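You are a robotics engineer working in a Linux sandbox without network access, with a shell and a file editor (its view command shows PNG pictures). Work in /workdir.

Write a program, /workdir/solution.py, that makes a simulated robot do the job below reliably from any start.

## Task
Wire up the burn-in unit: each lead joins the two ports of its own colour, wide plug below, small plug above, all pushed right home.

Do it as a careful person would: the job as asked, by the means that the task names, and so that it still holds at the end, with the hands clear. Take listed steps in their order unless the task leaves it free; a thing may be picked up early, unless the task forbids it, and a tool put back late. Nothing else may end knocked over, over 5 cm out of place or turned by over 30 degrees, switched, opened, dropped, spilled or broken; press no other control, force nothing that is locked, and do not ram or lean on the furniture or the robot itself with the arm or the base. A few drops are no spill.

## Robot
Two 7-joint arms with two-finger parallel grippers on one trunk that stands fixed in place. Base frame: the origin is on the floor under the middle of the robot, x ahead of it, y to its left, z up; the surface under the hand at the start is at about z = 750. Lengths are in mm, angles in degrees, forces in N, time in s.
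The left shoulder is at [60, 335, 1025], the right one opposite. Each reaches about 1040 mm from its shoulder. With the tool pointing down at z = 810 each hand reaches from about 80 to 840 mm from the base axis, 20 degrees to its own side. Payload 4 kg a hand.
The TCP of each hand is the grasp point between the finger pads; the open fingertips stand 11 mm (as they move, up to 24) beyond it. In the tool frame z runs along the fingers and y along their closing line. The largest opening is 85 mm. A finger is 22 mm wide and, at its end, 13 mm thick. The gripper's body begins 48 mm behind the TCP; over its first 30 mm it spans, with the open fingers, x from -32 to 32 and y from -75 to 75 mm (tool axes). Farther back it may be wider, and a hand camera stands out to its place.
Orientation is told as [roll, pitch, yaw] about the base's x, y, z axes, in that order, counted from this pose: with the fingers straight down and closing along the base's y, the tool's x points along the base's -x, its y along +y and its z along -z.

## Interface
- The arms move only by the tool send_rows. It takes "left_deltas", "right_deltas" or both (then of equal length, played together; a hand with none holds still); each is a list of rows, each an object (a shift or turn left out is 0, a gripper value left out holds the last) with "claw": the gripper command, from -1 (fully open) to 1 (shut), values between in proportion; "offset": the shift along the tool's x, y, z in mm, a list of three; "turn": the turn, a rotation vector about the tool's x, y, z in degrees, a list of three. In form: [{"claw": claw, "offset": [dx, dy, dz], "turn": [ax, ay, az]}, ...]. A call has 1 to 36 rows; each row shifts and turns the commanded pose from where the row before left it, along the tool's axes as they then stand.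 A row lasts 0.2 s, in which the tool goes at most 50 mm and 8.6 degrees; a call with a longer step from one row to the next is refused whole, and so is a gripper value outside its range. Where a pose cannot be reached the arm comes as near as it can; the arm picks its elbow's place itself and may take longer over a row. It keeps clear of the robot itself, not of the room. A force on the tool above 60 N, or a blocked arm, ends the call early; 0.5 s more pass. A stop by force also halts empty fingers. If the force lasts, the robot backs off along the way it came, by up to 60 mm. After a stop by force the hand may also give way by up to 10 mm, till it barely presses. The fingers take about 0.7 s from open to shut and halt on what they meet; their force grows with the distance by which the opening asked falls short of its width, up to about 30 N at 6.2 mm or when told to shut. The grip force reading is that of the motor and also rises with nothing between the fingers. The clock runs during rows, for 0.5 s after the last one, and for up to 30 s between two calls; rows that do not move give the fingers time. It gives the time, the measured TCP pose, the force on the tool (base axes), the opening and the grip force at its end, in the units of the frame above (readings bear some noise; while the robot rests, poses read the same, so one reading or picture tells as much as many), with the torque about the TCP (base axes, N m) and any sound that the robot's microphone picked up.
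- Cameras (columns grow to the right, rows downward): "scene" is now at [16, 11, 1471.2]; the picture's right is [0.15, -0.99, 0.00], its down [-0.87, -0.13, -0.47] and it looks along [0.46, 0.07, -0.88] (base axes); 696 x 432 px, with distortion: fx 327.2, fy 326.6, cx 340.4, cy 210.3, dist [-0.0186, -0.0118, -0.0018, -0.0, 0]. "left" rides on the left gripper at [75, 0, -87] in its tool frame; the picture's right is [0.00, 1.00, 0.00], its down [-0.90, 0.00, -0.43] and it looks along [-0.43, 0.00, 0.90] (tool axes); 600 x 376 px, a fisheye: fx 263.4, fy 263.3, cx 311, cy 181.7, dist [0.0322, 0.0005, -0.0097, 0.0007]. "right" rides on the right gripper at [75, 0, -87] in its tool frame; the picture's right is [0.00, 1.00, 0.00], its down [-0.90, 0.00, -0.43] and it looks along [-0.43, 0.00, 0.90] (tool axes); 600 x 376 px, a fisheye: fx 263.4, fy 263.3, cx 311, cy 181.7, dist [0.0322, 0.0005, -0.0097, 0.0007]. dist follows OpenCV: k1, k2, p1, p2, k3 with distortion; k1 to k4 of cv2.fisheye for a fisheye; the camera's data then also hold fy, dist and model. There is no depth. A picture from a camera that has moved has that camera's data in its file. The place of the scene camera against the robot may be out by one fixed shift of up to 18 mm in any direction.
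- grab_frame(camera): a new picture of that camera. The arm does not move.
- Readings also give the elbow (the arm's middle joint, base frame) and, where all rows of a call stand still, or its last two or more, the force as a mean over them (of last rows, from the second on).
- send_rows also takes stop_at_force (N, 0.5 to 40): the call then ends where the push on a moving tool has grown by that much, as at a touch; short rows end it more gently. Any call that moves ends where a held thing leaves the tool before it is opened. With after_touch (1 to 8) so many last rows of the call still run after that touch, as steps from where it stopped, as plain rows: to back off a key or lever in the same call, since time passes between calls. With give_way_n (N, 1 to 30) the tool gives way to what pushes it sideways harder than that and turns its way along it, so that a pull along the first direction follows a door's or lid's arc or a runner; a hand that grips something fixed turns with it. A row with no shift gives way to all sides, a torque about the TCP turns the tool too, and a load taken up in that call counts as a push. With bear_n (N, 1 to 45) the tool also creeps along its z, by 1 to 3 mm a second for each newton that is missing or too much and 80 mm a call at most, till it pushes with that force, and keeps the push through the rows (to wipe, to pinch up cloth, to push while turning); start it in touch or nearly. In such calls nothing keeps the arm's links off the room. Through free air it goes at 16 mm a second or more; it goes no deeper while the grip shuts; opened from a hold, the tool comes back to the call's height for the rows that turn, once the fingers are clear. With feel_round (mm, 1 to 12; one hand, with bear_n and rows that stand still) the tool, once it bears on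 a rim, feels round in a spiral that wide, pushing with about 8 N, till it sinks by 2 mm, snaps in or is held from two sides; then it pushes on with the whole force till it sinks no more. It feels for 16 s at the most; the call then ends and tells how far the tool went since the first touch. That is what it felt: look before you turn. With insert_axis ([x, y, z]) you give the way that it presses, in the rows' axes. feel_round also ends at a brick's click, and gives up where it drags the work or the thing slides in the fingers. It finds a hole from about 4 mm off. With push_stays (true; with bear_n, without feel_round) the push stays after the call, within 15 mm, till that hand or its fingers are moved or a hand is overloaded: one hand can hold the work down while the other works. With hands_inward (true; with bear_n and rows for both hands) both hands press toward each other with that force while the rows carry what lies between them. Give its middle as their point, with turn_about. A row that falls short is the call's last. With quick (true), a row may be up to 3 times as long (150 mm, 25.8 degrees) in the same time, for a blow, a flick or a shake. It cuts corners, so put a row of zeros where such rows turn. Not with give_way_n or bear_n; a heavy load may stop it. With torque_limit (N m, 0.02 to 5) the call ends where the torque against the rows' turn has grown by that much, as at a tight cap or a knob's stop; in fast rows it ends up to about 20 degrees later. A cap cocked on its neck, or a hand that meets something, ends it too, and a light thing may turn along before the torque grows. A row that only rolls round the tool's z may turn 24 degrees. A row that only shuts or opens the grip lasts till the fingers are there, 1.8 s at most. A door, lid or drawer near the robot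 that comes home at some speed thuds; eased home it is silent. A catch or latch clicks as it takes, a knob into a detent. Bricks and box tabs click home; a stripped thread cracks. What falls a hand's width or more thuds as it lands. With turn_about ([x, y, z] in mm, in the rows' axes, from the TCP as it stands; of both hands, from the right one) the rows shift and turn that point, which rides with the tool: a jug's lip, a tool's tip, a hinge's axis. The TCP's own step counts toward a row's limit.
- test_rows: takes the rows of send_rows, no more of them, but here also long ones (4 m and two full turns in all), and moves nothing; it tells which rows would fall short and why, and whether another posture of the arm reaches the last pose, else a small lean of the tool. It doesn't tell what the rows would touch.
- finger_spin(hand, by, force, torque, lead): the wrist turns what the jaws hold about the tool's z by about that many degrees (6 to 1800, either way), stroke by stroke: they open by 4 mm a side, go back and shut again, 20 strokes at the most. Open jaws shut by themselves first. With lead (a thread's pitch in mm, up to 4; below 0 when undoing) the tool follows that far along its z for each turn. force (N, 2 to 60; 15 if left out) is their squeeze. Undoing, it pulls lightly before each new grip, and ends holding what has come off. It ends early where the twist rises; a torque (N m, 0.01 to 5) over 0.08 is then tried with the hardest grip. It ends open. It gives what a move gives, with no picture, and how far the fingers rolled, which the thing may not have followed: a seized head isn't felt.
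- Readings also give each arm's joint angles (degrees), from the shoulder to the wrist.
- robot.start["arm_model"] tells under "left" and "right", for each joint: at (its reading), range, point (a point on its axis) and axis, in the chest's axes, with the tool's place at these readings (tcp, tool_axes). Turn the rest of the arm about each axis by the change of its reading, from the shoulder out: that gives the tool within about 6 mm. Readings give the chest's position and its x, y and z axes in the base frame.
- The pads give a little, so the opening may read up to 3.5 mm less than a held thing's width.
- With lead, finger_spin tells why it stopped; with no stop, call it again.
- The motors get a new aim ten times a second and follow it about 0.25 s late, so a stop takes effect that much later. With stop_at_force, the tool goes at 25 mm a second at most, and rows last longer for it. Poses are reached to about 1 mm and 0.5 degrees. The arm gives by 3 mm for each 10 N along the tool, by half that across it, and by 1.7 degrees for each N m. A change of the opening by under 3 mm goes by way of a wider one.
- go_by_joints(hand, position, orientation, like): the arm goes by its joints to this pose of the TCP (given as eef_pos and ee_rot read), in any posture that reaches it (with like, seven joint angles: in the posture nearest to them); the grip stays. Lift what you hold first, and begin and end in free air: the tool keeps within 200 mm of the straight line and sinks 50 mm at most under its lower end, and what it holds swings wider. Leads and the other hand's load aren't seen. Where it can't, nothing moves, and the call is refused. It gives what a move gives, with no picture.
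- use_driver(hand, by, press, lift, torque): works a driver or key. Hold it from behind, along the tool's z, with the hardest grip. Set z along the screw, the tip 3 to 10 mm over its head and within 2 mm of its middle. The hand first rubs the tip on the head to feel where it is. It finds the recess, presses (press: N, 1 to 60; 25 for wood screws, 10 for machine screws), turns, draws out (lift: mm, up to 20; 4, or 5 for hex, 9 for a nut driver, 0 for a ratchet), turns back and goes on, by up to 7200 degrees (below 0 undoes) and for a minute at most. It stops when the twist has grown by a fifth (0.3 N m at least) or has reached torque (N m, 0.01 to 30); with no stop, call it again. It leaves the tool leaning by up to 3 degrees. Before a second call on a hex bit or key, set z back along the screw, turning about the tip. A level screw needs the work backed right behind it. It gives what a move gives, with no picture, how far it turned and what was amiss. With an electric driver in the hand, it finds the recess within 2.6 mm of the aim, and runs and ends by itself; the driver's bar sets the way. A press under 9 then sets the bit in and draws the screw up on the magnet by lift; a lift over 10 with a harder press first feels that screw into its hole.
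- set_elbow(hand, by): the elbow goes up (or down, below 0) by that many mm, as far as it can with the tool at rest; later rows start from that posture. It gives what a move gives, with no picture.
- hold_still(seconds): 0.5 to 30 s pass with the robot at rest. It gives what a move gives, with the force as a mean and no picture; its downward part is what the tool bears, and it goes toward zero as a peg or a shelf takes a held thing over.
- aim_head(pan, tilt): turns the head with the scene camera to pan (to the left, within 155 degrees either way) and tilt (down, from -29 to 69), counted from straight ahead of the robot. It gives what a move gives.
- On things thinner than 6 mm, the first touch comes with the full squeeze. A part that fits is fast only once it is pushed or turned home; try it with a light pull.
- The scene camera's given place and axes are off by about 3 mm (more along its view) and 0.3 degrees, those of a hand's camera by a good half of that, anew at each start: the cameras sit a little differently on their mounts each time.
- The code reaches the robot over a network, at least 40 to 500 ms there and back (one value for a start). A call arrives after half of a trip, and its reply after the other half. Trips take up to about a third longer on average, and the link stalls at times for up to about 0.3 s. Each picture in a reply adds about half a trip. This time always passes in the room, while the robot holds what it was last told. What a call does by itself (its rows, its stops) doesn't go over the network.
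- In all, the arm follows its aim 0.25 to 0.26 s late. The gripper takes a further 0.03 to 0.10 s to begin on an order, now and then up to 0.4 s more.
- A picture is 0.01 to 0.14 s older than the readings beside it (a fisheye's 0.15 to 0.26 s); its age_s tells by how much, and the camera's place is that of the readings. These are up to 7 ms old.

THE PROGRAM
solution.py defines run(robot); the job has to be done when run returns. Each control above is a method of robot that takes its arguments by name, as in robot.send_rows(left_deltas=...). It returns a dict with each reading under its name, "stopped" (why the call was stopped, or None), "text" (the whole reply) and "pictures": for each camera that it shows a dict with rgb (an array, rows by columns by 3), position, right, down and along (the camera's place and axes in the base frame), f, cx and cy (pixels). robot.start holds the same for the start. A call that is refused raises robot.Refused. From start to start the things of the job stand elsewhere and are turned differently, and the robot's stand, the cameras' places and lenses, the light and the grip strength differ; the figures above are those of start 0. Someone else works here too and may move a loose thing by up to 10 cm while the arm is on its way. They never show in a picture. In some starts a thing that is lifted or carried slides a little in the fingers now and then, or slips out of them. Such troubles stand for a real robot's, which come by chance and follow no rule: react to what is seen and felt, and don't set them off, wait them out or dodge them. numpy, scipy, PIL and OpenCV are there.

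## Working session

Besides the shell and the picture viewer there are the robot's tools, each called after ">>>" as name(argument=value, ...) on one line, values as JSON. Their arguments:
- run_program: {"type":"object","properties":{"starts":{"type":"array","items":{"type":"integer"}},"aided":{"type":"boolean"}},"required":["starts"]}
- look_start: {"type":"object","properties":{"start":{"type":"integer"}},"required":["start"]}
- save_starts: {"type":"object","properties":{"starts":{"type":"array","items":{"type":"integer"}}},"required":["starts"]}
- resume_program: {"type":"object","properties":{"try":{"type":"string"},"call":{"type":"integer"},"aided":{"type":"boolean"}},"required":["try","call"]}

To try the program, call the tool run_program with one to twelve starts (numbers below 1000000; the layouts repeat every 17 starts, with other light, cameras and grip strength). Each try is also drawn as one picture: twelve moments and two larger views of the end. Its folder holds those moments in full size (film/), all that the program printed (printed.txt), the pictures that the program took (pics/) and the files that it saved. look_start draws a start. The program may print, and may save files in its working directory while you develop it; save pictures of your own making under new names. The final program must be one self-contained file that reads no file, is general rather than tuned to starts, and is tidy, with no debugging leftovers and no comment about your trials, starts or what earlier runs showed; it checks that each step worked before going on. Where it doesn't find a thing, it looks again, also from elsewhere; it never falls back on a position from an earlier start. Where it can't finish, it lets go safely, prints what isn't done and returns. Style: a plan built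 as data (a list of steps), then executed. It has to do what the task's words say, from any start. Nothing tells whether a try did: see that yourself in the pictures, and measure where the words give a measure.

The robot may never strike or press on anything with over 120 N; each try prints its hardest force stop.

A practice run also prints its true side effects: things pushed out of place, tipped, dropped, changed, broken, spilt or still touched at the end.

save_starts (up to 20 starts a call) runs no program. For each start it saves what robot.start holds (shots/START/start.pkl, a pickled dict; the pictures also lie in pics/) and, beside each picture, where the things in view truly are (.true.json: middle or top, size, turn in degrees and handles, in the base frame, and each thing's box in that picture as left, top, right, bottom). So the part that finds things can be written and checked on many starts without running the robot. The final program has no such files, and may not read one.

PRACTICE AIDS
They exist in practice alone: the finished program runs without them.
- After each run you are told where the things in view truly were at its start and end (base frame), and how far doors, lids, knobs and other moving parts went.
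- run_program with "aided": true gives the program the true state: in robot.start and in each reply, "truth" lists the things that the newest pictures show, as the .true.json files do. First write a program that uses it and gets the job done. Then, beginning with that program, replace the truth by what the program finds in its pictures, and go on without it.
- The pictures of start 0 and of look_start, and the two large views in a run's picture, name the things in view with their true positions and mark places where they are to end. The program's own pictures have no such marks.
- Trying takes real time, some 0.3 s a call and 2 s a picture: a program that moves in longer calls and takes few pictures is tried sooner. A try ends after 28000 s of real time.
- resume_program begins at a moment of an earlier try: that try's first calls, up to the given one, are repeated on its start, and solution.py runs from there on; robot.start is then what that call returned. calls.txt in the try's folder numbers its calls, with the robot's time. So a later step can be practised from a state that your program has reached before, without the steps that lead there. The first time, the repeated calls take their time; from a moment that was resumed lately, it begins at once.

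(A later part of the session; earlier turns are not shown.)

View /workdir/v/a.png

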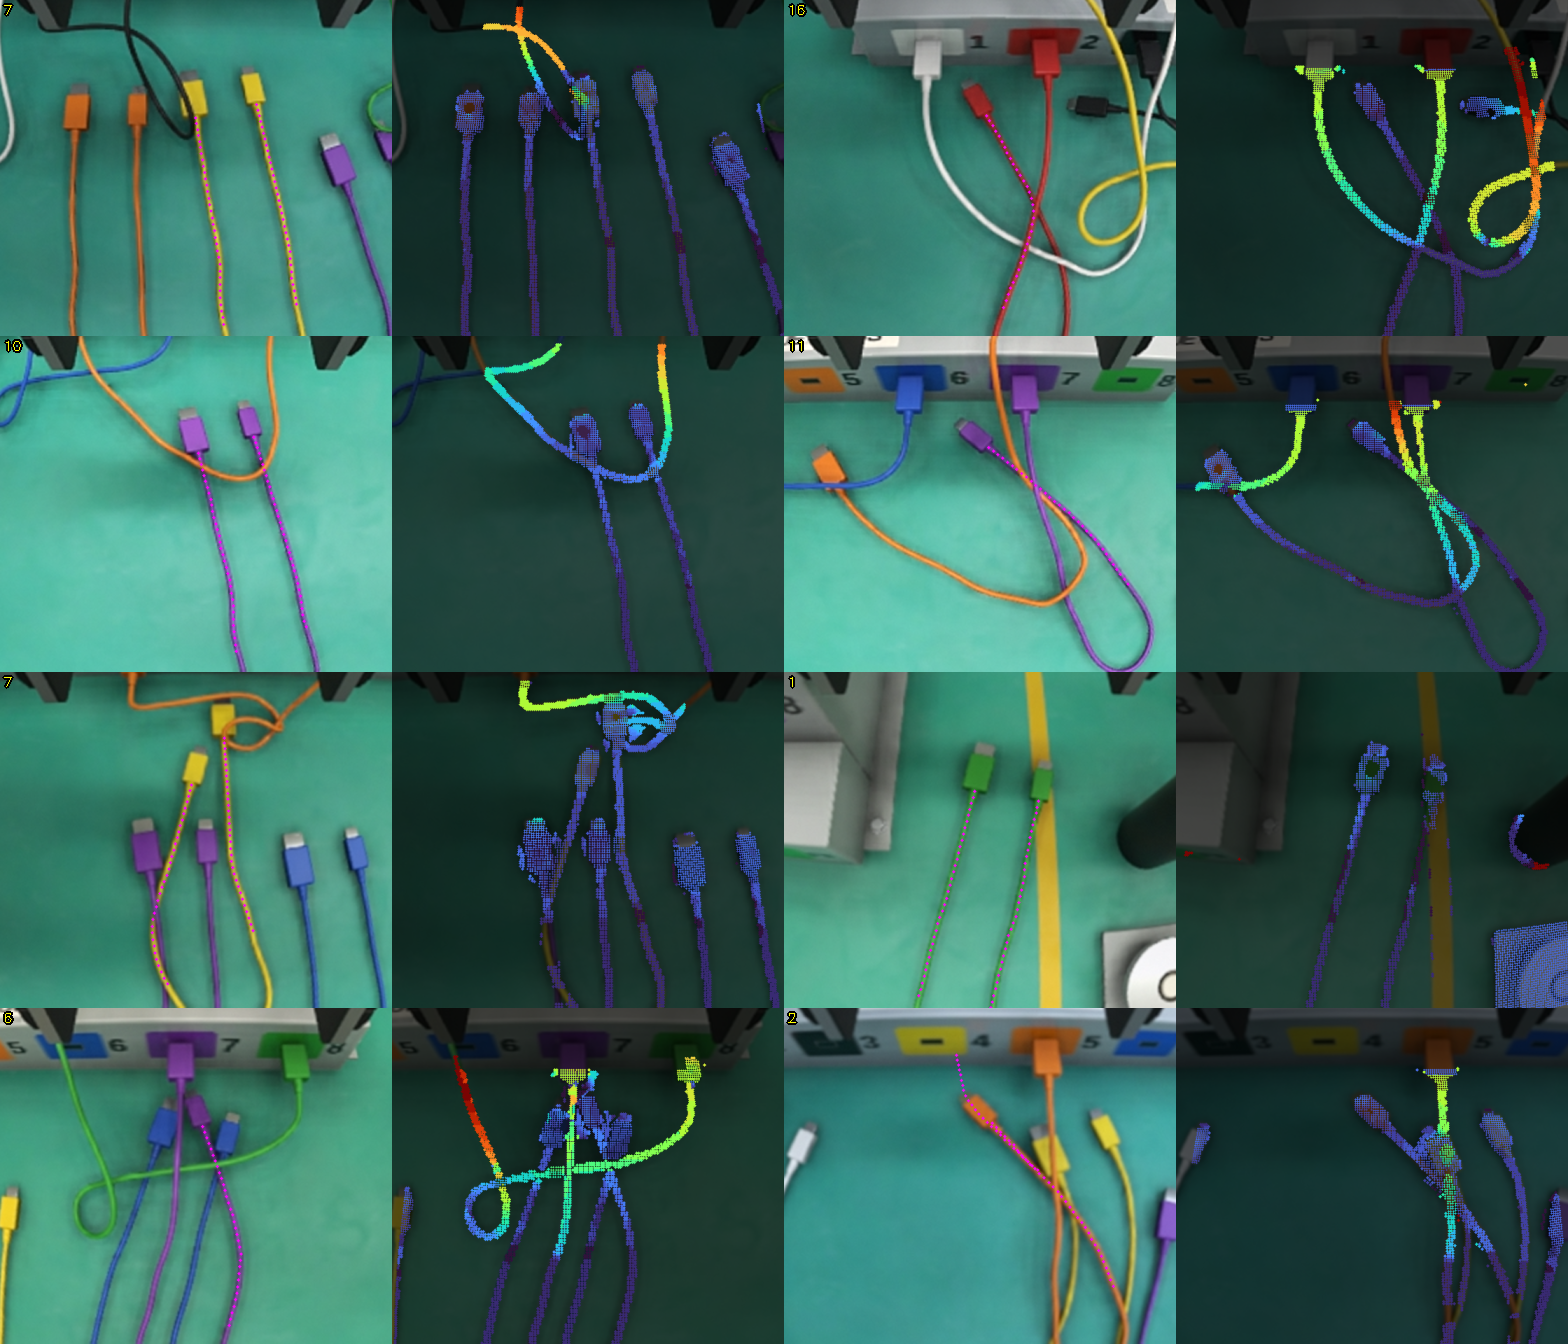

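```bash
cd /workdir; ls; ls dev; wc -l dev/p*.py; cat dev/build.sh; cat dev/p1_head.py
```

```text
dev
pics
runs
shots
solution.py
start0
v
base.py
build.sh
collect.py
mont.py
p1_head.py
p2_cal.py
p3_cable.py
p3_plug.py
p4_grip.py
p5_hand.py
p6_job.py
p9_debug.py
rect.py
show.py
t_cal.py
t_cal2.py
t_cal3.py
t_ch.py
t_col.py
t_col2.py
t_dim.py
t_h.py
t_lay.py
t_lay2.py
t_lay3.py
t_mix.py
t_ov.py
t_ov2.py
t_plug.py
t_unit.py
t_z.py
tri.py
v2
x1.py
x2.py
x3.py
x4.py
  250 dev/p1_head.py
   52 dev/p2_cal.py
   77 dev/p3_cable.py
  174 dev/p3_plug.py
  125 dev/p4_grip.py
  105 dev/p5_hand.py
  309 dev/p6_job.py
   54 dev/p9_debug.py
 1146 total
#!/bin/bash
cd /workdir/dev; cat p1_head.py p2_cal.py p3_plug.py p3_cable.py p4_grip.py p5_hand.py p6_job.py "$@" > ../solution.py; python3 -c "import sys; sys.path.insert(0,'..'); import solution"
"""Wire up the burn-in unit: every lead into the two ports of its colour.

The unit is found with the head camera and measured with the hand cameras. The
plan is a list of steps, one for each plug. A step finds its plug, works out a
grip that keeps clear of the other cables, pushes the plug home and checks it.
Lengths are in mm, angles in degrees and forces in N, in the base frame.
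"""
from dataclasses import dataclass, field
from functools import cached_property

import cv2
import numpy as np
from scipy.ndimage import map_coordinates, maximum_filter, median_filter
from scipy.optimize import least_squares, linear_sum_assignment
from scipy.spatial.transform import Rotation
from scipy.special import expit

TABLE_Z = 750.0
MAT = np.array([72.0, 157.0, 138.0])
COLOURS = {
    "red": (182, 58, 55), "orange": (232, 133, 50), "yellow": (238, 215, 60),
    "green": (85, 185, 88), "blue": (78, 118, 210), "purple": (150, 92, 195),
    "white": (228, 228, 224), "black": (52, 53, 55),
}
HUES = {  # middle, half range, least saturation
    "red": (358, 14, 0.42), "orange": (26, 12, 0.5), "yellow": (54, 14, 0.5),
    "green": (118, 22, 0.38), "blue": (222, 18, 0.42), "purple": (277, 25, 0.33),
}
NAMES = list(COLOURS)
BARE, OTHER = 8, 9

# The unit, in its own frame: x into it, y to the left, z up from the table.
PORT_Y = 245.0 - 70.0 * np.arange(8)
PORT_XZ = {"wide": (0.0, 32.0), "small": (55.0, 92.0)}
LABEL_HALF = (21.0, 15.0)
UNIT_HALF_WIDTH = 292.0
UNIT_TIERS = ((0.0, 58.0), (55.0, 118.0))
PORTS = np.array([[x, y, z] for x, z in PORT_XZ.values() for y in PORT_Y])

# The plugs, as length, width and height.
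BODY = {"wide": np.array([24.0, 16.0, 8.0]), "small": np.array([21.0, 12.3, 6.5])}
SHELL = {"wide": np.array([9.0, 12.0, 4.5]), "small": np.array([7.0, 8.3, 2.5])}
RELIEF_LENGTH = 10.0
CABLE, CABLE_LENGTH = 3.2, 355.0  # its thickness, and its length from body to body

TOOL_DOWN = np.diag([-1.0, 1.0, -1.0])
UP = np.array([0.0, 0.0, 1.0])


# ---------------------------------------------------------------- geometry

def turn(yaw=0.0, pitch=0.0, roll=0.0):
    return Rotation.from_euler("xyz", [roll, pitch, yaw], degrees=True).as_matrix()


def tool_pose(yaw=0.0, pitch=0.0, roll=0.0):
    return turn(yaw, pitch, roll) @ TOOL_DOWN


def wrap(angle):
    return (angle + 180.0) % 360.0 - 180.0


def heading(vector):
    return float(np.degrees(np.arctan2(vector[1], vector[0])))


def grid(*axes):
    return np.stack(np.meshgrid(*axes, indexing="ij"), -1)


class View:
    """A picture with its camera; the fix corrects how the camera sits on its mount."""

    def __init__(self, picture, fix=np.zeros(6)):
        self.picture = picture
        self.rgb = picture["rgb"]
        axes = np.stack([picture["right"], picture["down"], picture["along"]], 1)
        self.centre = picture["position"] + axes @ fix[:3]
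        self.axes = axes @ Rotation.from_rotvec(fix[3:], degrees=True).as_matrix()

    def project(self, points):
        x, y, z = np.moveaxis((points - self.centre) @ self.axes, -1, 0)
        lens, k = self.picture, self.picture["dist"]
        if lens["model"] == "fisheye":
            r = np.maximum(np.hypot(x, y), 1e-9)
            t = np.arctan2(r, z)
            t2 = t * t
            scale = t * (1 + t2 * (k[0] + t2 * (k[1] + t2 * (k[2] + t2 * k[3])))) / r
            a, b = x * scale, y * scale
        else:
            x, y = x / np.maximum(z, 1.0), y / np.maximum(z, 1.0)
            r2 = np.minimum(x * x + y * y, 3.0)
            scale = 1 + r2 * (k[0] + r2 * (k[1] + r2 * k[4]))
            a = x * scale + 2 * k[2] * x * y + k[3] * (r2 + 2 * x * x)
            b = y * scale + k[2] * (r2 + 2 * y * y) + 2 * k[3] * x * y
        return np.stack([lens["f"] * a + lens["cx"], lens["fy"] * b + lens["cy"]], -1)

    def sample(self, image, points, outside=0.0):
        """The values of an image where the points show in this view."""
        uv = self.project(points).astype(np.float32)
        flat = uv.reshape(-1, 2)
        padded = np.resize(flat, (-(-len(flat) // 1000), 1000, 2))
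        values = cv2.remap(image.astype(np.float32), padded, None, cv2.INTER_LINEAR,
                           borderMode=cv2.BORDER_CONSTANT, borderValue=(outside,) * 4)
        return values.reshape(-1, *image.shape[2:])[:len(flat)].reshape(uv.shape[:-1] + image.shape[2:])

    @cached_property
    def balanced(self):
        """The picture with its light and colour cast taken out by way of the mat."""
        image = self.rgb.astype(np.float32)
        hue, saturation, value = cv2.split(cv2.cvtColor(image / 255, cv2.COLOR_RGB2HSV))
        mat = (np.abs(hue - 168) < 20) & (saturation > 0.35) & (value > 0.2)
        if mat.sum() < 500:
            return image
        gain = MAT / np.median(image[mat], 0)
        return image * (gain[1] * (gain / gain[1]) ** [0.6, 1.0, 1.0]).astype(np.float32)

    @cached_property
    def classes(self):
        """For each pixel the index of its lead colour, or BARE for the mat, or OTHER."""
        smooth = cv2.GaussianBlur(self.balanced, (0, 0), 0.5)
        hue, saturation, value = cv2.split(cv2.cvtColor(smooth / 255, cv2.COLOR_RGB2HSV))
        classes = np.full(hue.shape, OTHER, np.uint8)
        classes[(np.abs(hue - 167) < 19) & (saturation > 0.36)] = BARE
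        classes[(saturation < 0.22) & (value > 0.58)] = NAMES.index("white")
        classes[(saturation < 0.36) & (value < 0.36)] = NAMES.index("black")
        for name, (middle, half, least) in HUES.items():
            classes[(np.abs(wrap(hue - middle)) < half) & (saturation > least) & (value > 0.18)] = NAMES.index(name)
        return classes

    @cached_property
    def ink(self):
        """How each pixel differs from the background around it."""
        smooth = cv2.GaussianBlur(self.balanced, (0, 0), 0.6)
        return smooth - cv2.medianBlur(smooth.clip(0, 255).astype(np.uint8), 35)

    @cached_property
    def strands(self):
        """For each lead colour the share that it has in each pixel; this finds thin cables too."""
        rows, columns = np.nonzero((np.linalg.norm(self.ink, axis=2) > 14) & self.open_sight)
        ink = self.ink[rows, columns]
        behind = cv2.GaussianBlur(self.balanced, (0, 0), 0.6)[rows, columns] - ink
        shades = np.array([0.55, 0.7, 0.85, 1.0, 1.12], np.float32)[:, None]
        full = (np.array(list(COLOURS.values()), np.float32)[:, None] * shades)[:, :, None] - behind
        share = ((full * ink).sum(-1) / ((full * full).sum(-1) + 1)).clip(0, 1)
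        miss = np.linalg.norm(ink - share[..., None] * full, axis=-1) + 6 * np.abs(shades - 0.85)
        colour, shade = np.divmod(miss.reshape(-1, len(ink)).argmin(0), len(shades))
        strands = np.zeros((len(NAMES), *self.rgb.shape[:2]), np.float32)
        strands[colour, rows, columns] = share[colour, shade, np.arange(len(ink))]
        return strands

    @cached_property
    def open_sight(self):
        """The pixels that neither the lens's rim nor the open fingers cover."""
        rows, columns = np.indices(self.rgb.shape[:2])
        rows, columns = rows - self.picture["cy"], columns - self.picture["cx"]
        between = (np.abs(columns) < 72) & (rows < 130)
        return (np.hypot(rows, columns) < 270) & ((rows < 24) | between)


# ---------------------------------------------------------------- the unit

@dataclass
class Unit:
    origin: np.ndarray
    yaw: float
    slots: dict = field(default_factory=dict)

    def point(self, local):
        return self.origin + np.asarray(local, float) @ turn(self.yaw).T

    def local(self, point):
        return (point - self.origin) @ turn(self.yaw)

    @property
    def inward(self):
        return turn(self.yaw)[:, 0]

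    def port(self, colour, kind):
        x, z = PORT_XZ[kind]
        return self.point([x, PORT_Y[self.slots[colour, kind]], z])


def find_unit(view, near=None):
    """The pose at which two rows of eight labels stand out best from a plain face."""
    step, low = 2.0, np.array([150.0, -800.0])
    plane = grid(np.arange(low[0], 1000, step), np.arange(low[1], 800, step))
    maps = []
    for _, z in PORT_XZ.values():
        points = np.dstack([plane, np.full(plane.shape[:2], TABLE_Z + z)])
        colour = np.log(cv2.blur(view.sample(view.rgb, points), (7, 3)) + 25.0)
        maps.append(colour - 0.7 * colour.mean(-1, keepdims=True))

    def scores(poses):
        cos, sin = np.cos(np.radians(poses[:, 2])), np.sin(np.radians(poses[:, 2]))

        def colour_at(tier, x, y):
            at = np.stack([poses[:, 0] + cos * x - sin * y, poses[:, 1] + sin * x + cos * y])
            i, j = np.rint((at - low[:, None]) / step).astype(int)
            return maps[tier][i.clip(0, plane.shape[0] - 1), j.clip(0, plane.shape[1] - 1)]

        total = np.zeros(len(poses))
        for k, (x, y, _) in enumerate(PORTS):
            left, right, face, beyond = (colour_at(k // 8, x, y + dy) for dy in (11, -11, 32, -36))
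            contrast = np.minimum(np.linalg.norm(left - face, axis=1), np.linalg.norm(right - face, axis=1))
            total += np.minimum(contrast, 0.6) - 0.7 * (np.ptp(face, axis=1) + np.ptp(beyond, axis=1))
        return total / len(PORTS)

    if near is None:
        poses = grid(np.arange(350, 800, 6.0), np.arange(-300, 300, 8.0), np.arange(-30, 30.1, 1.5))
    else:
        poses = [*near.origin[:2], near.yaw] + grid(np.arange(-27, 28, 3.0), np.arange(-28, 29, 4.0), np.arange(-2, 2.1))
    poses = poses.reshape(-1, 3)
    best = poses[scores(poses).argmax()]
    poses = best + grid(np.arange(-8, 8.1), np.arange(-10, 10.1), np.arange(-2, 2.1, 0.25)).reshape(-1, 3)
    score = scores(poses)
    if score.max() < (0.12 if near is None else 0.03):
        return None
    x, y, yaw = poses[score > score.max() - 0.02].mean(0)
    return Unit(np.array([x, y, TABLE_Z]), yaw)


def find_label(view, unit, port, reach):
    """The pixel of a label's middle, found from its four edges, or None if it is hidden."""
    step = 0.5
    ys = np.arange(-LABEL_HALF[0] - reach - 2, LABEL_HALF[0] + reach + 2.1, step)
    zs = np.arange(-LABEL_HALF[1] - reach - 2, LABEL_HALF[1] + reach + 2.1, step)
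    points = unit.point(port + grid([0.0], ys, zs)[0])
    uv = view.project(points)
    size = np.linalg.norm(uv[0, 0] - uv[0, -1]) / np.ptp(zs), np.linalg.norm(uv[0, 0] - uv[-1, 0]) / np.ptp(ys)
    if min(size) < 0.45 or (np.abs(uv - [300, 188]) > [250, 186]).any():
        return None
    patch = cv2.GaussianBlur(view.sample(view.rgb, points), (0, 0), 1.0)
    half = [int(h / step) for h in LABEL_HALF]
    across = np.linalg.norm(cv2.blur(np.gradient(patch, axis=0), (2 * half[1] - 11, 1)), axis=2)
    upward = np.linalg.norm(cv2.blur(np.gradient(patch, axis=1), (1, 2 * half[0] - 11)), axis=2)
    i, j = slice(half[0], -half[0]), slice(half[1], -half[1])
    edges = np.stack([across[2 * half[0]:, j], across[:-2 * half[0], j],
                      upward[i, 2 * half[1]:], upward[i, :-2 * half[1]]])
    score = np.sqrt(edges).sum(0)
    a, b = np.unravel_index(score.argmax(), score.shape)
    if not (0 < a < score.shape[0] - 1 and 0 < b < score.shape[1] - 1):
        return None
    if edges[:, a, b].min() < max(2.0, 0.3 * edges[:, a, b].max()):
        return None
    da = 0.5 * (score[a + 1, b] - score[a - 1, b]) / (2 * score[a, b] - score[a + 1, b] - score[a - 1, b])
    db = 0.5 * (score[a, b + 1] - score[a, b - 1]) / (2 * score[a, b] - score[a, b + 1] - score[a, b - 1])
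    shift = [0.0, ys[a + half[0]] + da * step, zs[b + half[1]] + db * step]
    return view.project(unit.point(port + shift))
```

```bash
cd /workdir; cat dev/p2_cal.py; cat dev/p3_plug.py
```

```text
def measure_unit(albums, unit):
    """Fit the unit's place and each camera's seat on its mount to the labels; one album to a camera."""

    def unpack(x):
        return Unit(unit.origin + [x[0], x[1], 0.0], unit.yaw + x[2]), x[3:].reshape(-1, 6)

    def errors(x):
        moved, fixes = unpack(x)
        return np.concatenate([View(picture, fixes[k]).project(moved.point(ports)) - pixels
                               for k, picture, ports, pixels in sightings]).ravel()

    spread = np.array([20.0, 20.0, 3.0] + [2.0, 2.0, 4.0, 0.2, 0.2, 0.2] * len(albums))
    x = np.zeros(len(spread))
    for reach in (12.0, 5.0, 3.0):
        moved, fixes = unpack(x)
        sightings = []
        for k, album in enumerate(albums):
            for picture in album:
                found = [(port, find_label(View(picture, fixes[k]), moved, port, reach)) for port in PORTS]
                found = [pair for pair in found if pair[1] is not None]
                if found:
                    sightings.append((k, picture, *map(np.array, zip(*found))))
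            if sum(len(ports) for camera, _, ports, _ in sightings if camera == k) < 12:
                return None
        for scale in (reach / 2, 0.7):
            x = least_squares(lambda x: np.concatenate([errors(x), 0.5 * x / spread]), x,
                              loss="cauchy", f_scale=scale).x
    if (np.hypot(*errors(x).reshape(-1, 2).T) < 1.5).mean() < 0.7:
        return None
    return unpack(x)


def read_port_colours(views, unit):
    """Which port of each row has which colour, from each label's shade against the face beside it."""
    slots = {}
    spots = grid([0.0], [-16.0, -12.0, 12.0, 16.0], [-8.0, 0.0, 8.0]).reshape(-1, 3)
    face = grid([0.0], [-25.0, -27.0], [-8.0, 0.0, 8.0]).reshape(-1, 3)
    wanted = np.log(np.array(list(COLOURS.values())) / 155.0)
    for kind, ports in zip(PORT_XZ, PORTS.reshape(2, 8, 3)):
        cost = np.zeros((8, 8))
        for i, port in enumerate(ports):
            label, beside = unit.point(port + spots), unit.point(port + face)
            shades = [np.median(view.sample(view.rgb, label), 0) / (np.median(view.sample(view.rgb, beside), 0) + 1)
                      for view in views if np.linalg.norm(view.centre - label[0]) < 320.0
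                      and view.sample(view.open_sight, np.concatenate([label, beside])).min() > 0.9]
            if shades:
                cost[i] = np.linalg.norm(np.log(np.median(shades, 0) + 0.1) - wanted, axis=1)
        for i, j in zip(*linear_sum_assignment(cost)):
            slots[NAMES[j], kind] = int(i)
    return slots


# ---------------------------------------------------------------- the plugs

@dataclass
class Plug:
    """A plug's body: its middle, and axes with x towards the tip and y across its width."""
    colour: str
    kind: str
    centre: np.ndarray
    axes: np.ndarray
    score: float = 0.0

    @property
    def yaw(self):
        return heading(self.axes[:, 0])

    @property
    def pitch(self):
        return -float(np.degrees(np.arcsin(self.axes[2, 0])))

    @property
    def roll(self):
        return float(np.degrees(np.arctan2(self.axes[2, 1], self.axes[2, 2])) + 90.0) % 180.0 - 90.0

    def point(self, local):
        return self.centre + np.asarray(local, float) @ self.axes.T


def plug_template(length, width, shell):
    """Points of a plug seen from above: where its colour must show, must not, and where metal is."""
    half = length / 2
    body = grid(np.linspace(1.5 - half, half - 1.5, 7), np.linspace(1.3 - width / 2, width / 2 - 1.3, 4))
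    tail = grid(-half - np.array([2.0, 4.0, 6.0, 8.0, 10.0, 13.0]), [0.0])
    sides = grid(np.linspace(1.5 - half, half - 1.5, 6), [-width / 2 - 1.7, width / 2 + 1.7])
    ends = np.concatenate([grid([-half - 3, -half - 7], [-5.5, 5.5]).reshape(-1, 2),
                           grid([half + shell + 3, half + shell + 6], [-1.5, 1.5]).reshape(-1, 2)])
    metal = grid([half + 2.5, half + shell - 2], [-2.0, 0.0, 2.0])
    return [part.reshape(-1, 2) for part in (body, tail, sides, ends, metal)]


def spot_plugs(views, colour, area, allowed, heights):
    """Rough poses of whatever looks like a plug of this colour at the area's allowed points, best first."""
    index = NAMES.index(colour)
    own = [np.where(v.open_sight, np.where(v.classes == index, 1.0, 0.35 * (v.classes != BARE)), np.nan) for v in views]
    grey = [np.where(v.open_sight, (v.classes >= NAMES.index("white")) & (v.classes != BARE), np.nan) for v in views]

    def evidence(images, points):
        values = np.array([v.sample(image, points, np.nan) for v, image in zip(views, images)])
        known = np.isfinite(values)
        mean = np.where(known, values, 0.0).sum(0) / np.maximum(known.sum(0), 1)
        return 0.5 * (mean + np.minimum(mean, np.where(known, values, 1.0).min(0)))

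    disc = cv2.getStructuringElement(cv2.MORPH_ELLIPSE, (5, 5)).astype(np.float32)
    layers = np.array([cv2.filter2D(evidence(own, area + h * UP), -1, disc / disc.sum()) for h in heights])
    layers = np.array([cv2.GaussianBlur(layer, (0, 0), 1.5) - 0.0008 * h for layer, h in zip(layers, heights)])
    blobs = layers.max(0) * allowed
    peaks = np.argwhere((blobs == maximum_filter(blobs, 7)) & (blobs > 0.48))
    peaks = sorted(map(tuple, peaks), key=lambda at: -blobs[at])[:12]

    yaws = np.arange(-180.0, 180.0, 7.5)
    spins = np.array([turn(yaw)[:2, :2] for yaw in yaws])
    shifts = grid(np.arange(-7, 7.1, 2), np.arange(-3, 3.1, 1.0)).reshape(-1, 2)
    patch = grid(np.arange(-45.0, 45.1, 0.5), np.arange(-45.0, 45.1, 0.5), [0.0])[:, :, 0]
    found = []
    for at in peaks:
        seed = area[at] + heights[layers[(slice(None), *at)].argmax()] * UP
        colours, metals = evidence(own, seed + patch), evidence(grey, seed + patch)
        for kind, roll in (("wide", 0), ("small", 0), ("wide", 90), ("small", 90)):
            parts = plug_template(BODY[kind][0], BODY[kind][2 if roll else 1], SHELL[kind][0])
            means = []
            for part, image in zip(parts, (colours, colours, colours, colours, metals)):
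                xy = np.einsum("yij,spj->yspi", spins, shifts[:, None] + part)
                i, j = np.moveaxis(np.rint(2 * xy + 90).astype(int), -1, 0)
                means.append(image[i, j].mean(-1))
            score = 1.3 * means[0] + 0.45 * means[1] - 0.8 * means[2] - 0.6 * means[3] + 0.25 * means[4] - 1.0
            y, s = np.unravel_index(score.argmax(), score.shape)
            centre = seed + np.append(spins[y] @ shifts[s], 0.0)
            found.append(Plug(colour, kind, centre, turn(yaws[y], 0.0, roll), score.max() - 0.12 * bool(roll)))
    return sorted((plug for plug in found if plug.score > 0.2), key=lambda plug: -plug.score)


BOX_CORNERS = grid([-0.5, 0.5], [-0.5, 0.5], [-0.5, 0.5]).reshape(8, 3)
BOX_FACES = np.array([[0, 1, 3, 2], [4, 6, 7, 5], [0, 4, 5, 1], [2, 3, 7, 6], [0, 2, 6, 4], [1, 5, 7, 3]])


def quad_cover(quads, pixels, blur):
    """How much of each pixel each quadrangle covers; those that face away cover nothing."""
    edges = np.roll(quads, -1, 1) - quads
    normals = edges[..., ::-1] * [1.0, -1.0] / (np.linalg.norm(edges, axis=2, keepdims=True) + 1e-9)
    inside = expit((normals @ pixels.T - (normals * quads).sum(-1, keepdims=True)) / blur)
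    return (inside[:, 0] + inside[:, 2] - 1).clip(0) * (inside[:, 1] + inside[:, 3] - 1).clip(0)


def plug_outline(plug, view, swell=0.0):
    """The faces of body, shell and strain relief that the view shows, as pixel quadrangles."""
    body, shell = BODY[plug.kind] + swell, SHELL[plug.kind]
    eye = (view.centre - plug.centre) @ plug.axes
    facing = BOX_FACES[[0, 2, 4] + (eye > 0)]
    across = np.cross(eye, [1.0, 0.0, 0.0])
    across /= np.linalg.norm(across)
    root, end = np.array([-body[0] / 2, 0, 0]), np.array([-body[0] / 2 - RELIEF_LENGTH, 0, 0])
    relief = [root + 2.6 * across, end + 2.0 * across, end - 2.0 * across, root - 2.6 * across]
    quads = np.concatenate([(BOX_CORNERS * body)[facing],
                            (BOX_CORNERS * shell + [(body[0] + shell[0]) / 2, 0, 0])[facing], [relief]])
    return view.project(plug.point(quads))


def fit_plug(guesses, views, free=(True,) * 6):
    """Fit each guess to the views' pixels; the best fit, scored by the share of pixels it explains."""
    index = NAMES.index(guesses[0].colour)
    along_mat = np.outer(MAT, MAT) / (MAT @ MAT)
    whiten = np.eye(3) - 0.55 * along_mat
    crops = []
    for view in views:
        region = np.zeros(view.classes.shape, np.uint8)
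        for guess in guesses:
            cv2.fillConvexPoly(region, cv2.convexHull(plug_outline(guess, view).reshape(-1, 2).astype(np.int32)), 1)
        region = (cv2.dilate(region, np.ones((7, 7))) > 0) & view.open_sight
        foreign = cv2.morphologyEx(((view.classes < NAMES.index("white")) & (view.classes != index)).astype(np.uint8),
                                   cv2.MORPH_OPEN, np.ones((2, 2)))
        region &= cv2.dilate(foreign, np.ones((3, 3))) == 0
        own = region & (view.classes == index)
        if own.sum() > 30:
            behind = region & (view.classes == BARE)
            behind = behind if behind.sum() > 30 else region & ~own
            crops.append((view, np.argwhere(region)[:, ::-1].astype(float), view.balanced[region] @ whiten,
                          np.median(view.balanced[own], 0) @ whiten, np.median(view.balanced[behind], 0) @ whiten))
    if not crops:
        return None
    metal = np.full(3, 120.0) @ whiten

    def errors(plug, x):
        out = []
        for (view, pixels, seen, own, behind), shift in zip(crops, x[9:].reshape(-1, 2)):
            cover = quad_cover(plug_outline(plug, view, x[6:9] - 0.4) + shift, pixels, 0.42)
            body = cover[:3].sum(0).clip(0, 1)
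            relief = cover[6] * (1 - cover[1:3].sum(0).clip(0, 1))
            shell = cover[3:6].sum(0).clip(0, 1) * (1 - body)
            cover[0] *= 1 - relief
            bare = (1 - cover[:3].sum(0) - relief - shell).clip(0)
            shares = np.stack([*cover[:3], relief, shell, bare])
            tints = np.array([own, own, own, own, metal, behind])
            normal = (shares @ shares.T) * (tints @ tints.T)
            ridge = 3.0 * np.diag((tints * tints).sum(1))
            shades = np.linalg.solve(normal + ridge, ((shares @ seen) * tints).sum(1) + ridge.diagonal() * 0.85)
            shades = shades.clip([0.3, 0.3, 0.3, 0.6, 0.3, 0.6], [1.4, 1.4, 1.4, 1.4, 2.2, 1.4])
            miss = (seen - shares.T @ (shades[:, None] * tints)) / (0.22 * np.linalg.norm(own - behind) + 4.0)
            size = (miss * miss).sum(1, keepdims=True)
            out.append(miss / np.sqrt(1 + size))
        return np.concatenate(out)

    def moved(guess, x):
        x = x[:6] * free
        return Plug(guess.colour, guess.kind, guess.centre + guess.axes @ x[:3],
                    guess.axes @ Rotation.from_rotvec(x[3:], degrees=True).as_matrix())

    fits = []
    spread = np.array([4.0, 4.0, 4.0, 4.0, 3.0, 10.0, 0.4, 0.4, 0.4] + [0.25] * 2 * len(crops))
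    for guess in guesses:
        x = least_squares(lambda x: np.append(errors(moved(guess, x), x), 0.5 * x / spread),
                          np.zeros(len(spread)), x_scale=spread, method="lm", max_nfev=12 * len(spread), ftol=1e-3).x
        plug = moved(guess, x)
        plug.score = 1.0 - (errors(plug, x) ** 2).sum(1).mean()
        fits.append(plug)
    return max(fits, key=lambda plug: plug.score)


def lay_flat(plug):
    """Take a plug that is all but flat on the table as lying flat on it."""
    rest = TABLE_Z + BODY[plug.kind][2] / 2
    if plug.centre[2] < rest + 1.8 and abs(plug.pitch) < 7.0 and abs(plug.roll) < 15.0:
        return Plug(plug.colour, plug.kind, np.append(plug.centre[:2], rest), turn(plug.yaw), plug.score)
    return plug
```

```bash
cd /workdir; cat dev/p3_cable.py; cat dev/p4_grip.py; cat dev/p5_hand.py
```

```text
# ---------------------------------------------------------------- the cables

CELL, STRIDE = 1.5, 4.0


class Chart:
    """What lies around a place: the last view gives the colours, the others give the heights."""

    def __init__(self, views, unit, middle, half):
        self.eye = views[-1].centre
        steps = np.arange(-half, half, CELL)
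        self.corner = np.array([middle[0] - half, middle[1] - half, TABLE_Z])
        plane = [middle[0], middle[1], TABLE_Z] + grid(steps, steps, [0.0])[:, :, 0]
        self.shares = np.array([views[-1].sample(strand, plane) for strand in views[-1].strands])
        self.shares[NAMES.index("black")] = (1.25 * self.shares[NAMES.index("black")] - 0.25).clip(0)
        self.heights = self.match_heights(views, plane)

        marked = self.shares.sum(0) > 0.4
        covered = views[-1].sample((views[-1].classes != BARE) & views[-1].open_sight, plane) > 0.5
        big = cv2.morphologyEx(covered.astype(np.uint8), cv2.MORPH_OPEN, np.ones((15, 15))) > 0
        thick = cv2.morphologyEx(marked.astype(np.uint8), cv2.MORPH_OPEN, np.ones((5, 5))) > 0
        points = self.lifted(plane, np.where(big, 8.0, self.heights))
        x, y, z = np.moveaxis(unit.local(points), -1, 0)
        keep = (marked | big) & ~(thick & (z < 2.5)) & ((x < -6.0) | (np.abs(y) > UNIT_HALF_WIDTH + 20.0))
        self.points = points[keep]
        self.colours = np.where(big, OTHER, self.shares.argmax(0))[keep]
        self.bulky = (thick | big)[keep]

    def lifted(self, points, heights):
        """Points of the table, moved up their lines of sight to these heights."""
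        return points + (self.eye - points) * (np.asarray(heights) / (self.eye[2] - TABLE_Z))[..., None]

    def match_heights(self, views, plane):
        levels = np.concatenate([np.arange(0.0, 12.0, 2.0), np.arange(12.0, 100.0, 3.5)])
        wanted = views[-1].sample(views[-1].ink, plane)
        size = np.abs(wanted).sum(-1)
        costs = []
        for level in levels:
            points, cost = self.lifted(plane, level), np.zeros_like(size)
            for view in views[:-1]:
                seen = view.sample(np.where(view.open_sight[..., None], view.ink, np.nan), points, np.nan)
                miss = np.minimum(np.abs(seen - wanted).sum(-1), size)
                cost += np.where(np.isnan(miss), 0.6 * size, miss)
            costs.append(cv2.GaussianBlur(cost + size * (0.002 * abs(level - 2.0)), (0, 0), 1.8))
        return levels[np.argmin(costs, 0)]

    def at(self, image, points):
        cells = np.moveaxis((points - self.corner)[..., :2] / CELL, -1, 0)
        return map_coordinates(image, cells, order=1)

    def trace(self, plug, length):
        """The plug's cable, as points STRIDE apart from the back of its body, as far as it can be followed."""
        own = cv2.GaussianBlur(self.shares[NAMES.index(plug.colour)], (0, 0), 0.6)
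        evidence = np.maximum(np.tanh(2.5 * own), 0.45 * np.tanh(2.5 * self.shares.sum(0)))
        root, tail = (self.eye + (point - self.eye) * (self.eye[2] - TABLE_Z) / (self.eye[2] - point[2])
                      for point in plug.point([[-BODY[plug.kind][0] / 2 - back, 0.0, 0.0] for back in (0.0, 10.0)]))
        bends = np.radians([-28.0, -17.0, -8.0, 0.0, 8.0, 17.0, 28.0])
        paths, angles, scores = root[None, None], np.radians([heading(tail - root)]), np.zeros(1)
        for _ in range(int(length / STRIDE)):
            angles = (angles[:, None] + bends).ravel()
            steps = STRIDE * np.stack([np.cos(angles), np.sin(angles), 0 * angles], 1)
            ends = np.repeat(paths[:, -1], len(bends), 0) + steps
            scores = ((scores[:, None] - 2.0 * bends ** 2).ravel()
                      + 0.5 * (self.at(evidence, ends) + self.at(evidence, ends - steps / 2)))
            order = np.argsort(-scores)
            states = np.rint(np.column_stack([ends[order, :2] / 1.5, angles[order] / 0.2]))
            best = order[np.sort(np.unique(states, axis=0, return_index=True)[1])[:300]]
            paths = np.concatenate([paths[best // len(bends)], ends[best, None]], 1)
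            angles, scores = angles[best], scores[best]
        found = self.at(own, paths[0]) > 0.2
        found[:3] = True
        steps = np.flatnonzero(found)
        last = steps[np.argmax(np.append(np.diff(steps), 99) > 9)]
        heights = np.interp(np.arange(last + 1), steps, self.at(self.heights, paths[0][steps]))
        return self.lifted(paths[0][:last + 1], median_filter(heights, 5, mode="nearest").clip(CABLE / 2))


# ---------------------------------------------------------------- the grips

FINGER_LENGTH, FINGER_THICKNESS, TIP_BEYOND_TCP = 22.0, 13.0, 24.0
MAP_X, MAP_Y = np.arange(-80.0, 80.1), np.arange(-50.0, 50.1)
HAND_POINTS = np.concatenate([  # fingers, knuckles, body and camera, in the tool frame
    grid(xs, ys, zs).reshape(-1, 3) for xs, ys, zs in (
        ([-11, 0, 11], [-26, -13, 13, 26], [24, 10, -5]), ([-16, 0, 16], [-50, -30, 30, 50], [-20, -35]),
        ([-32, 0, 32], [-68, -35, 0, 35, 68], [-48, -65]), ([55, 80, 100], [-25, 0, 25], [-68, -90]))])


@dataclass
class Grip:
    """The fingers come down at the landing, slide along the plug to the position and shut there."""
    landing: np.ndarray
    position: np.ndarray
    axes: np.ndarray
    opening: float
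    purpose: str
    cost: float


@dataclass
class Hold:
    """A plug in the fingers, with the pose that the hand had when they shut."""
    plug: Plug
    grip: Grip
    position: np.ndarray
    axes: np.ndarray

    @property
    def tip(self):
        """The plug's tip in the tool frame; the fingers have centred it."""
        reach = BODY[self.plug.kind][0] / 2 + SHELL[self.plug.kind][0]
        return (self.plug.point([reach, 0.0, 0.0]) - self.position) @ self.axes * [1.0, 0.0, 1.0]

    @property
    def lean(self):
        """The pitch of the tool that makes the plug level."""
        forward = self.plug.axes[:, 0] @ self.axes
        return -float(np.degrees(np.arctan2(forward[2], -forward[0])))


def clutter(views, plug):
    """Maps around the plug, x along it: foreign things, its own lead, what is raised and what is bulky."""
    plane = [*plug.centre[:2], TABLE_Z] + grid(MAP_X, MAP_Y, [0.0])[:, :, 0] @ turn(plug.yaw).T
    heights = np.arange(1.5, plug.centre[2] - TABLE_Z + 12.0, 4.0)
    space = plane + heights[:, None, None, None] * UP
    sight = np.array([view.sample(view.open_sight, space) > 0.9 for view in views])
    foreign, own, raised, bulky = np.zeros((4, *plane.shape[:2]), bool)
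    for index in (*range(len(NAMES)), OTHER):
        masks = [(view.classes == index).astype(np.uint8) for view in views]
        if index == OTHER:
            masks = [cv2.morphologyEx(mask, cv2.MORPH_OPEN, np.ones((5, 5))) for mask in masks]
        seen = [view.sample(cv2.GaussianBlur(mask.astype(np.float32), (0, 0), 0.9), space)
                for view, mask in zip(views, masks)]
        agreed = np.where(sight, seen, 1.0).min(0) * (sight.sum(0) >= 2)
        agreed[:2] = np.where(sight.sum(0) == 1, np.where(sight, seen, 0.0).max(0), agreed)[:2]
        filled = agreed > 0.35
        here = filled.any(0)
        (own if index == NAMES.index(plug.colour) else foreign)[here] = True
        raised |= here & (agreed[2:].max(0) > agreed[:2].max(0) + 0.1)
        bulky |= cv2.morphologyEx(filled[1].astype(np.uint8), cv2.MORPH_OPEN, np.ones((7, 7))) > 0
    return foreign, own, raised, bulky


def hits_unit(unit, seated, position, axes):
    """Whether the hand at this pose would meet the unit or a plug that sits in it."""
    points = unit.local(position + HAND_POINTS @ axes.T)
    x, y, z = points.T
    if any(((x > front - 3) & (z < top + 4) & (np.abs(y) < UNIT_HALF_WIDTH + 5)).any() for front, top in UNIT_TIERS):
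        return True
    return any((np.abs(points - unit.local(unit.port(*key)) + [17, 0, 0]) < [20, 13, 11]).all(1).any() for key in seated)


def plan_grips(views, plug, unit, seated):
    """All the ways to take hold of the plug, the cleanest first.

    A grip on the rear of the body serves to "plug"; any other only to "shift" it to a better place.
    """
    foreign, own, raised, bulky = clutter(views, plug)
    length, width, height = BODY[plug.kind]
    height = width if abs(plug.roll) > 45 else height

    def area(cells, x0, x1, y0, y1):
        along = (MAP_X >= min(x0, x1) - FINGER_LENGTH / 2 - 1) & (MAP_X <= max(x0, x1) + FINGER_LENGTH / 2 + 1)
        return cells[along][:, (np.abs(MAP_Y) >= y0) & (np.abs(MAP_Y) <= y1)].sum() / 100.0

    beside = foreign | (own & (np.abs(MAP_Y) > width / 2 + 2.5))
    over = foreign & (raised | ((np.abs(MAP_Y) < width / 2) & (np.abs(MAP_X) < length / 2)[:, None]))
    pitch = float(np.clip(plug.pitch, -35, 35)) if abs(plug.pitch) > 7 else 0.0
    dip = FINGER_LENGTH / 2 * abs(np.sin(np.radians(pitch)))
    frame = turn(plug.yaw, pitch)
    holds = [(-4.0, "plug", 0.0), (-9.0, "plug", 0.25), (-13.0, "plug", 0.6), (8.0, "shift", 1.6), (14.0, "shift", 1.8)]
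    holds += [(-length / 2 - back, "shift", 2.0 + back / 50) for back in (13.0, 22.0, 32.0, 44.0)]
    grips = []
    for at, purpose, base in holds:
        on_cable = at < -length / 2 - 10
        if on_cable and area(own & ~raised, at, at, 0, 9) < 0.4:
            continue
        for opening in width + np.array([7.0, 13.0, 22.0]):
            inner, outer = opening / 2 - 1.0, opening / 2 + FINGER_THICKNESS + 1.0
            for slide in (0.0,) if on_cable or pitch else np.arange(-42.0, 42.1, 6.0):
                land = at + slide
                lying = area(beside & ~raised, land, land, 0 if on_cable else width / 2, outer)
                cost = (base + 0.012 * (opening - width - 7) + 0.3 * min(lying, 1.0)
                        + (2.0 * lying if on_cable else 0.0)
                        + 0.5 * area(beside & raised, land, land, inner, outer)
                        + 6.0 * area(bulky & beside, land, land, width / 2 + 1, outer)
                        + 2.0 * area(over, land, land, 0, inner))
                if slide:
                    cost += (0.25 + 0.008 * abs(slide) + 0.1 * area(beside, land, at, width / 2, outer)
                             + 0.6 * area(bulky & beside, land, at, width / 2 + 1, outer))
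                middle = plug.point([at, 0, 0]) if pitch else plug.centre + at * frame[:, 0]
                floor = TABLE_Z + dip + (CABLE + 0.5 if lying > 0.08 and not on_cable else 1.0)
                tips = middle + (1.0 - height / 2) * frame[:, 2]
                tips[2] = floor - 0.5 if on_cable and not pitch else max(tips[2], floor)
                position = tips + TIP_BEYOND_TCP * frame[:, 2]
                landing = position + slide * frame[:, 0]
                for axes, use, extra in ((frame @ TOOL_DOWN, purpose, 0.0),
                                         (frame @ turn(180.0) @ TOOL_DOWN, "shift", 1.7 if purpose == "plug" else 0.2)):
                    if not any(hits_unit(unit, seated, point, axes) for point in (landing + 12 * UP, position)):
                        grips.append(Grip(landing, position, axes, opening, use, cost + extra))
    return sorted(grips, key=lambda grip: grip.cost)


# ---------------------------------------------------------------- the hands

POSTURE = [-35.0, 42.0, -70.0, 105.0, -135.0, -65.0, -60.0]  # elbow out, the wrist free to turn either way
TRAVEL_Z = TABLE_Z + 230.0
WIDE_OPEN = 85.0


class Hand:
    """One arm with its gripper and camera."""

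    def __init__(self, robot, name):
        self.robot, self.name = robot, name
        self.side = 1.0 if name == "left" else -1.0
        self.fix = np.zeros(6)
        self.sounds = ""
        self.parked = False
        self.note(robot.start)

    def note(self, reply, target=None):
        """Take in a reply, and keep track of the pose that the arm is being told to hold."""
        self.stopped = reply["stopped"]
        self.position = np.array(reply[self.name + "_eef_pos"], float)
        self.axes = tool_pose(*reply[self.name + "_ee_rot"][::-1])
        self.width = reply[self.name + "_width"]
        self.force = np.array(reply.get(self.name + "_mean force", reply[self.name + "_force"]), float)
        self.sounds += " ".join(line for line in reply["text"].splitlines() if line.startswith("heard"))
        self.aim = self.position, self.axes
        if target is not None and not self.stopped:
            miss = self.position - target[0]
            twist = Rotation.from_matrix(self.axes @ target[1].T).as_rotvec()
            if np.linalg.norm(self.force) > 3.5:
                self.aim = target
            elif np.linalg.norm(miss) < 8.0 and np.linalg.norm(twist) < 0.05:
                self.aim = target[0] + 0.5 * miss, Rotation.from_rotvec(0.5 * twist).as_matrix() @ target[1]

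    def rows(self, poses, step, swing=8.0):
        rows, (position, axes) = [], self.aim
        for to_position, to_axes in poses:
            shift = to_position - position
            twist = Rotation.from_matrix(axes.T @ to_axes).as_rotvec(degrees=True)
            count = int(np.ceil(max(1, np.linalg.norm(shift) / step, np.linalg.norm(twist) / swing)))
            for i in range(count):
                now = axes @ Rotation.from_rotvec(twist * i / count, degrees=True).as_matrix()
                rows.append({"offset": (shift @ now / count).tolist(), "turn": (twist / count).tolist()})
            position, axes = to_position, to_axes
        return rows

    def send(self, rows, target=None, **options):
        for first in range(0, len(rows), 36):
            reply = self.robot.send_rows(**{self.name + "_deltas": rows[first:first + 36]}, **options)
            self.note(reply, target if first + 36 >= len(rows) else None)
            if self.stopped:
                return False
        return True

    def move(self, *poses, step=40.0, opening=None, rest=0, **options):
        """Go through the poses, each (position, axes); False if the move was stopped."""
        rows = self.rows(poses, step) + [{} for _ in range(rest)]
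        if opening is not None:
            rows[0]["claw"] = 1.0 - opening / 42.5
        return self.send(rows, poses[-1], **options)

    def settle(self, position, axes):
        """Come to rest closely on a pose that the hand has about reached."""
        for _ in range(3):
            if np.linalg.norm(self.position - position) < 0.9:
                break
            self.move((position, axes))

    def shift(self, offset, **options):
        return self.move((self.aim[0] + offset, self.aim[1]), **options)

    def rise(self, z, **options):
        return self.aim[0][2] >= z or self.shift((z - self.aim[0][2]) * UP, **options)

    def can_reach(self, *poses):
        rows = self.rows(poses, 1000.0, 90.0)
        return "every row is in reach" in self.robot.test_rows(**{self.name + "_deltas": rows})["text"]

    def travel(self, position, yaw=0.0):
        """Go high over the table to the position, in a posture with the elbow out."""
        self.rise(TRAVEL_Z - 20.0)
        self.parked = False
        try:
            self.note(self.robot.go_by_joints(hand=self.name, position=[float(v) for v in position],
                                              orientation=[0.0, 0.0, float(yaw)], like=POSTURE))
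        except self.robot.Refused:
            self.move((position, tool_pose(yaw)))

    def park(self):
        if not self.parked:
            self.travel(np.array([340.0, 490.0 * self.side, TRAVEL_Z + 60.0]))
            self.parked = True

    def set_opening(self, opening):
        self.send([{"claw": 1.0 - opening / 42.5}], self.aim)

    def look(self):
        return View(self.robot.grab_frame(camera=self.name)["pictures"][self.name], self.fix)

    def look_from(self, position, axes):
        self.move((position, axes), opening=WIDE_OPEN, rest=2)
        return self.look()
```

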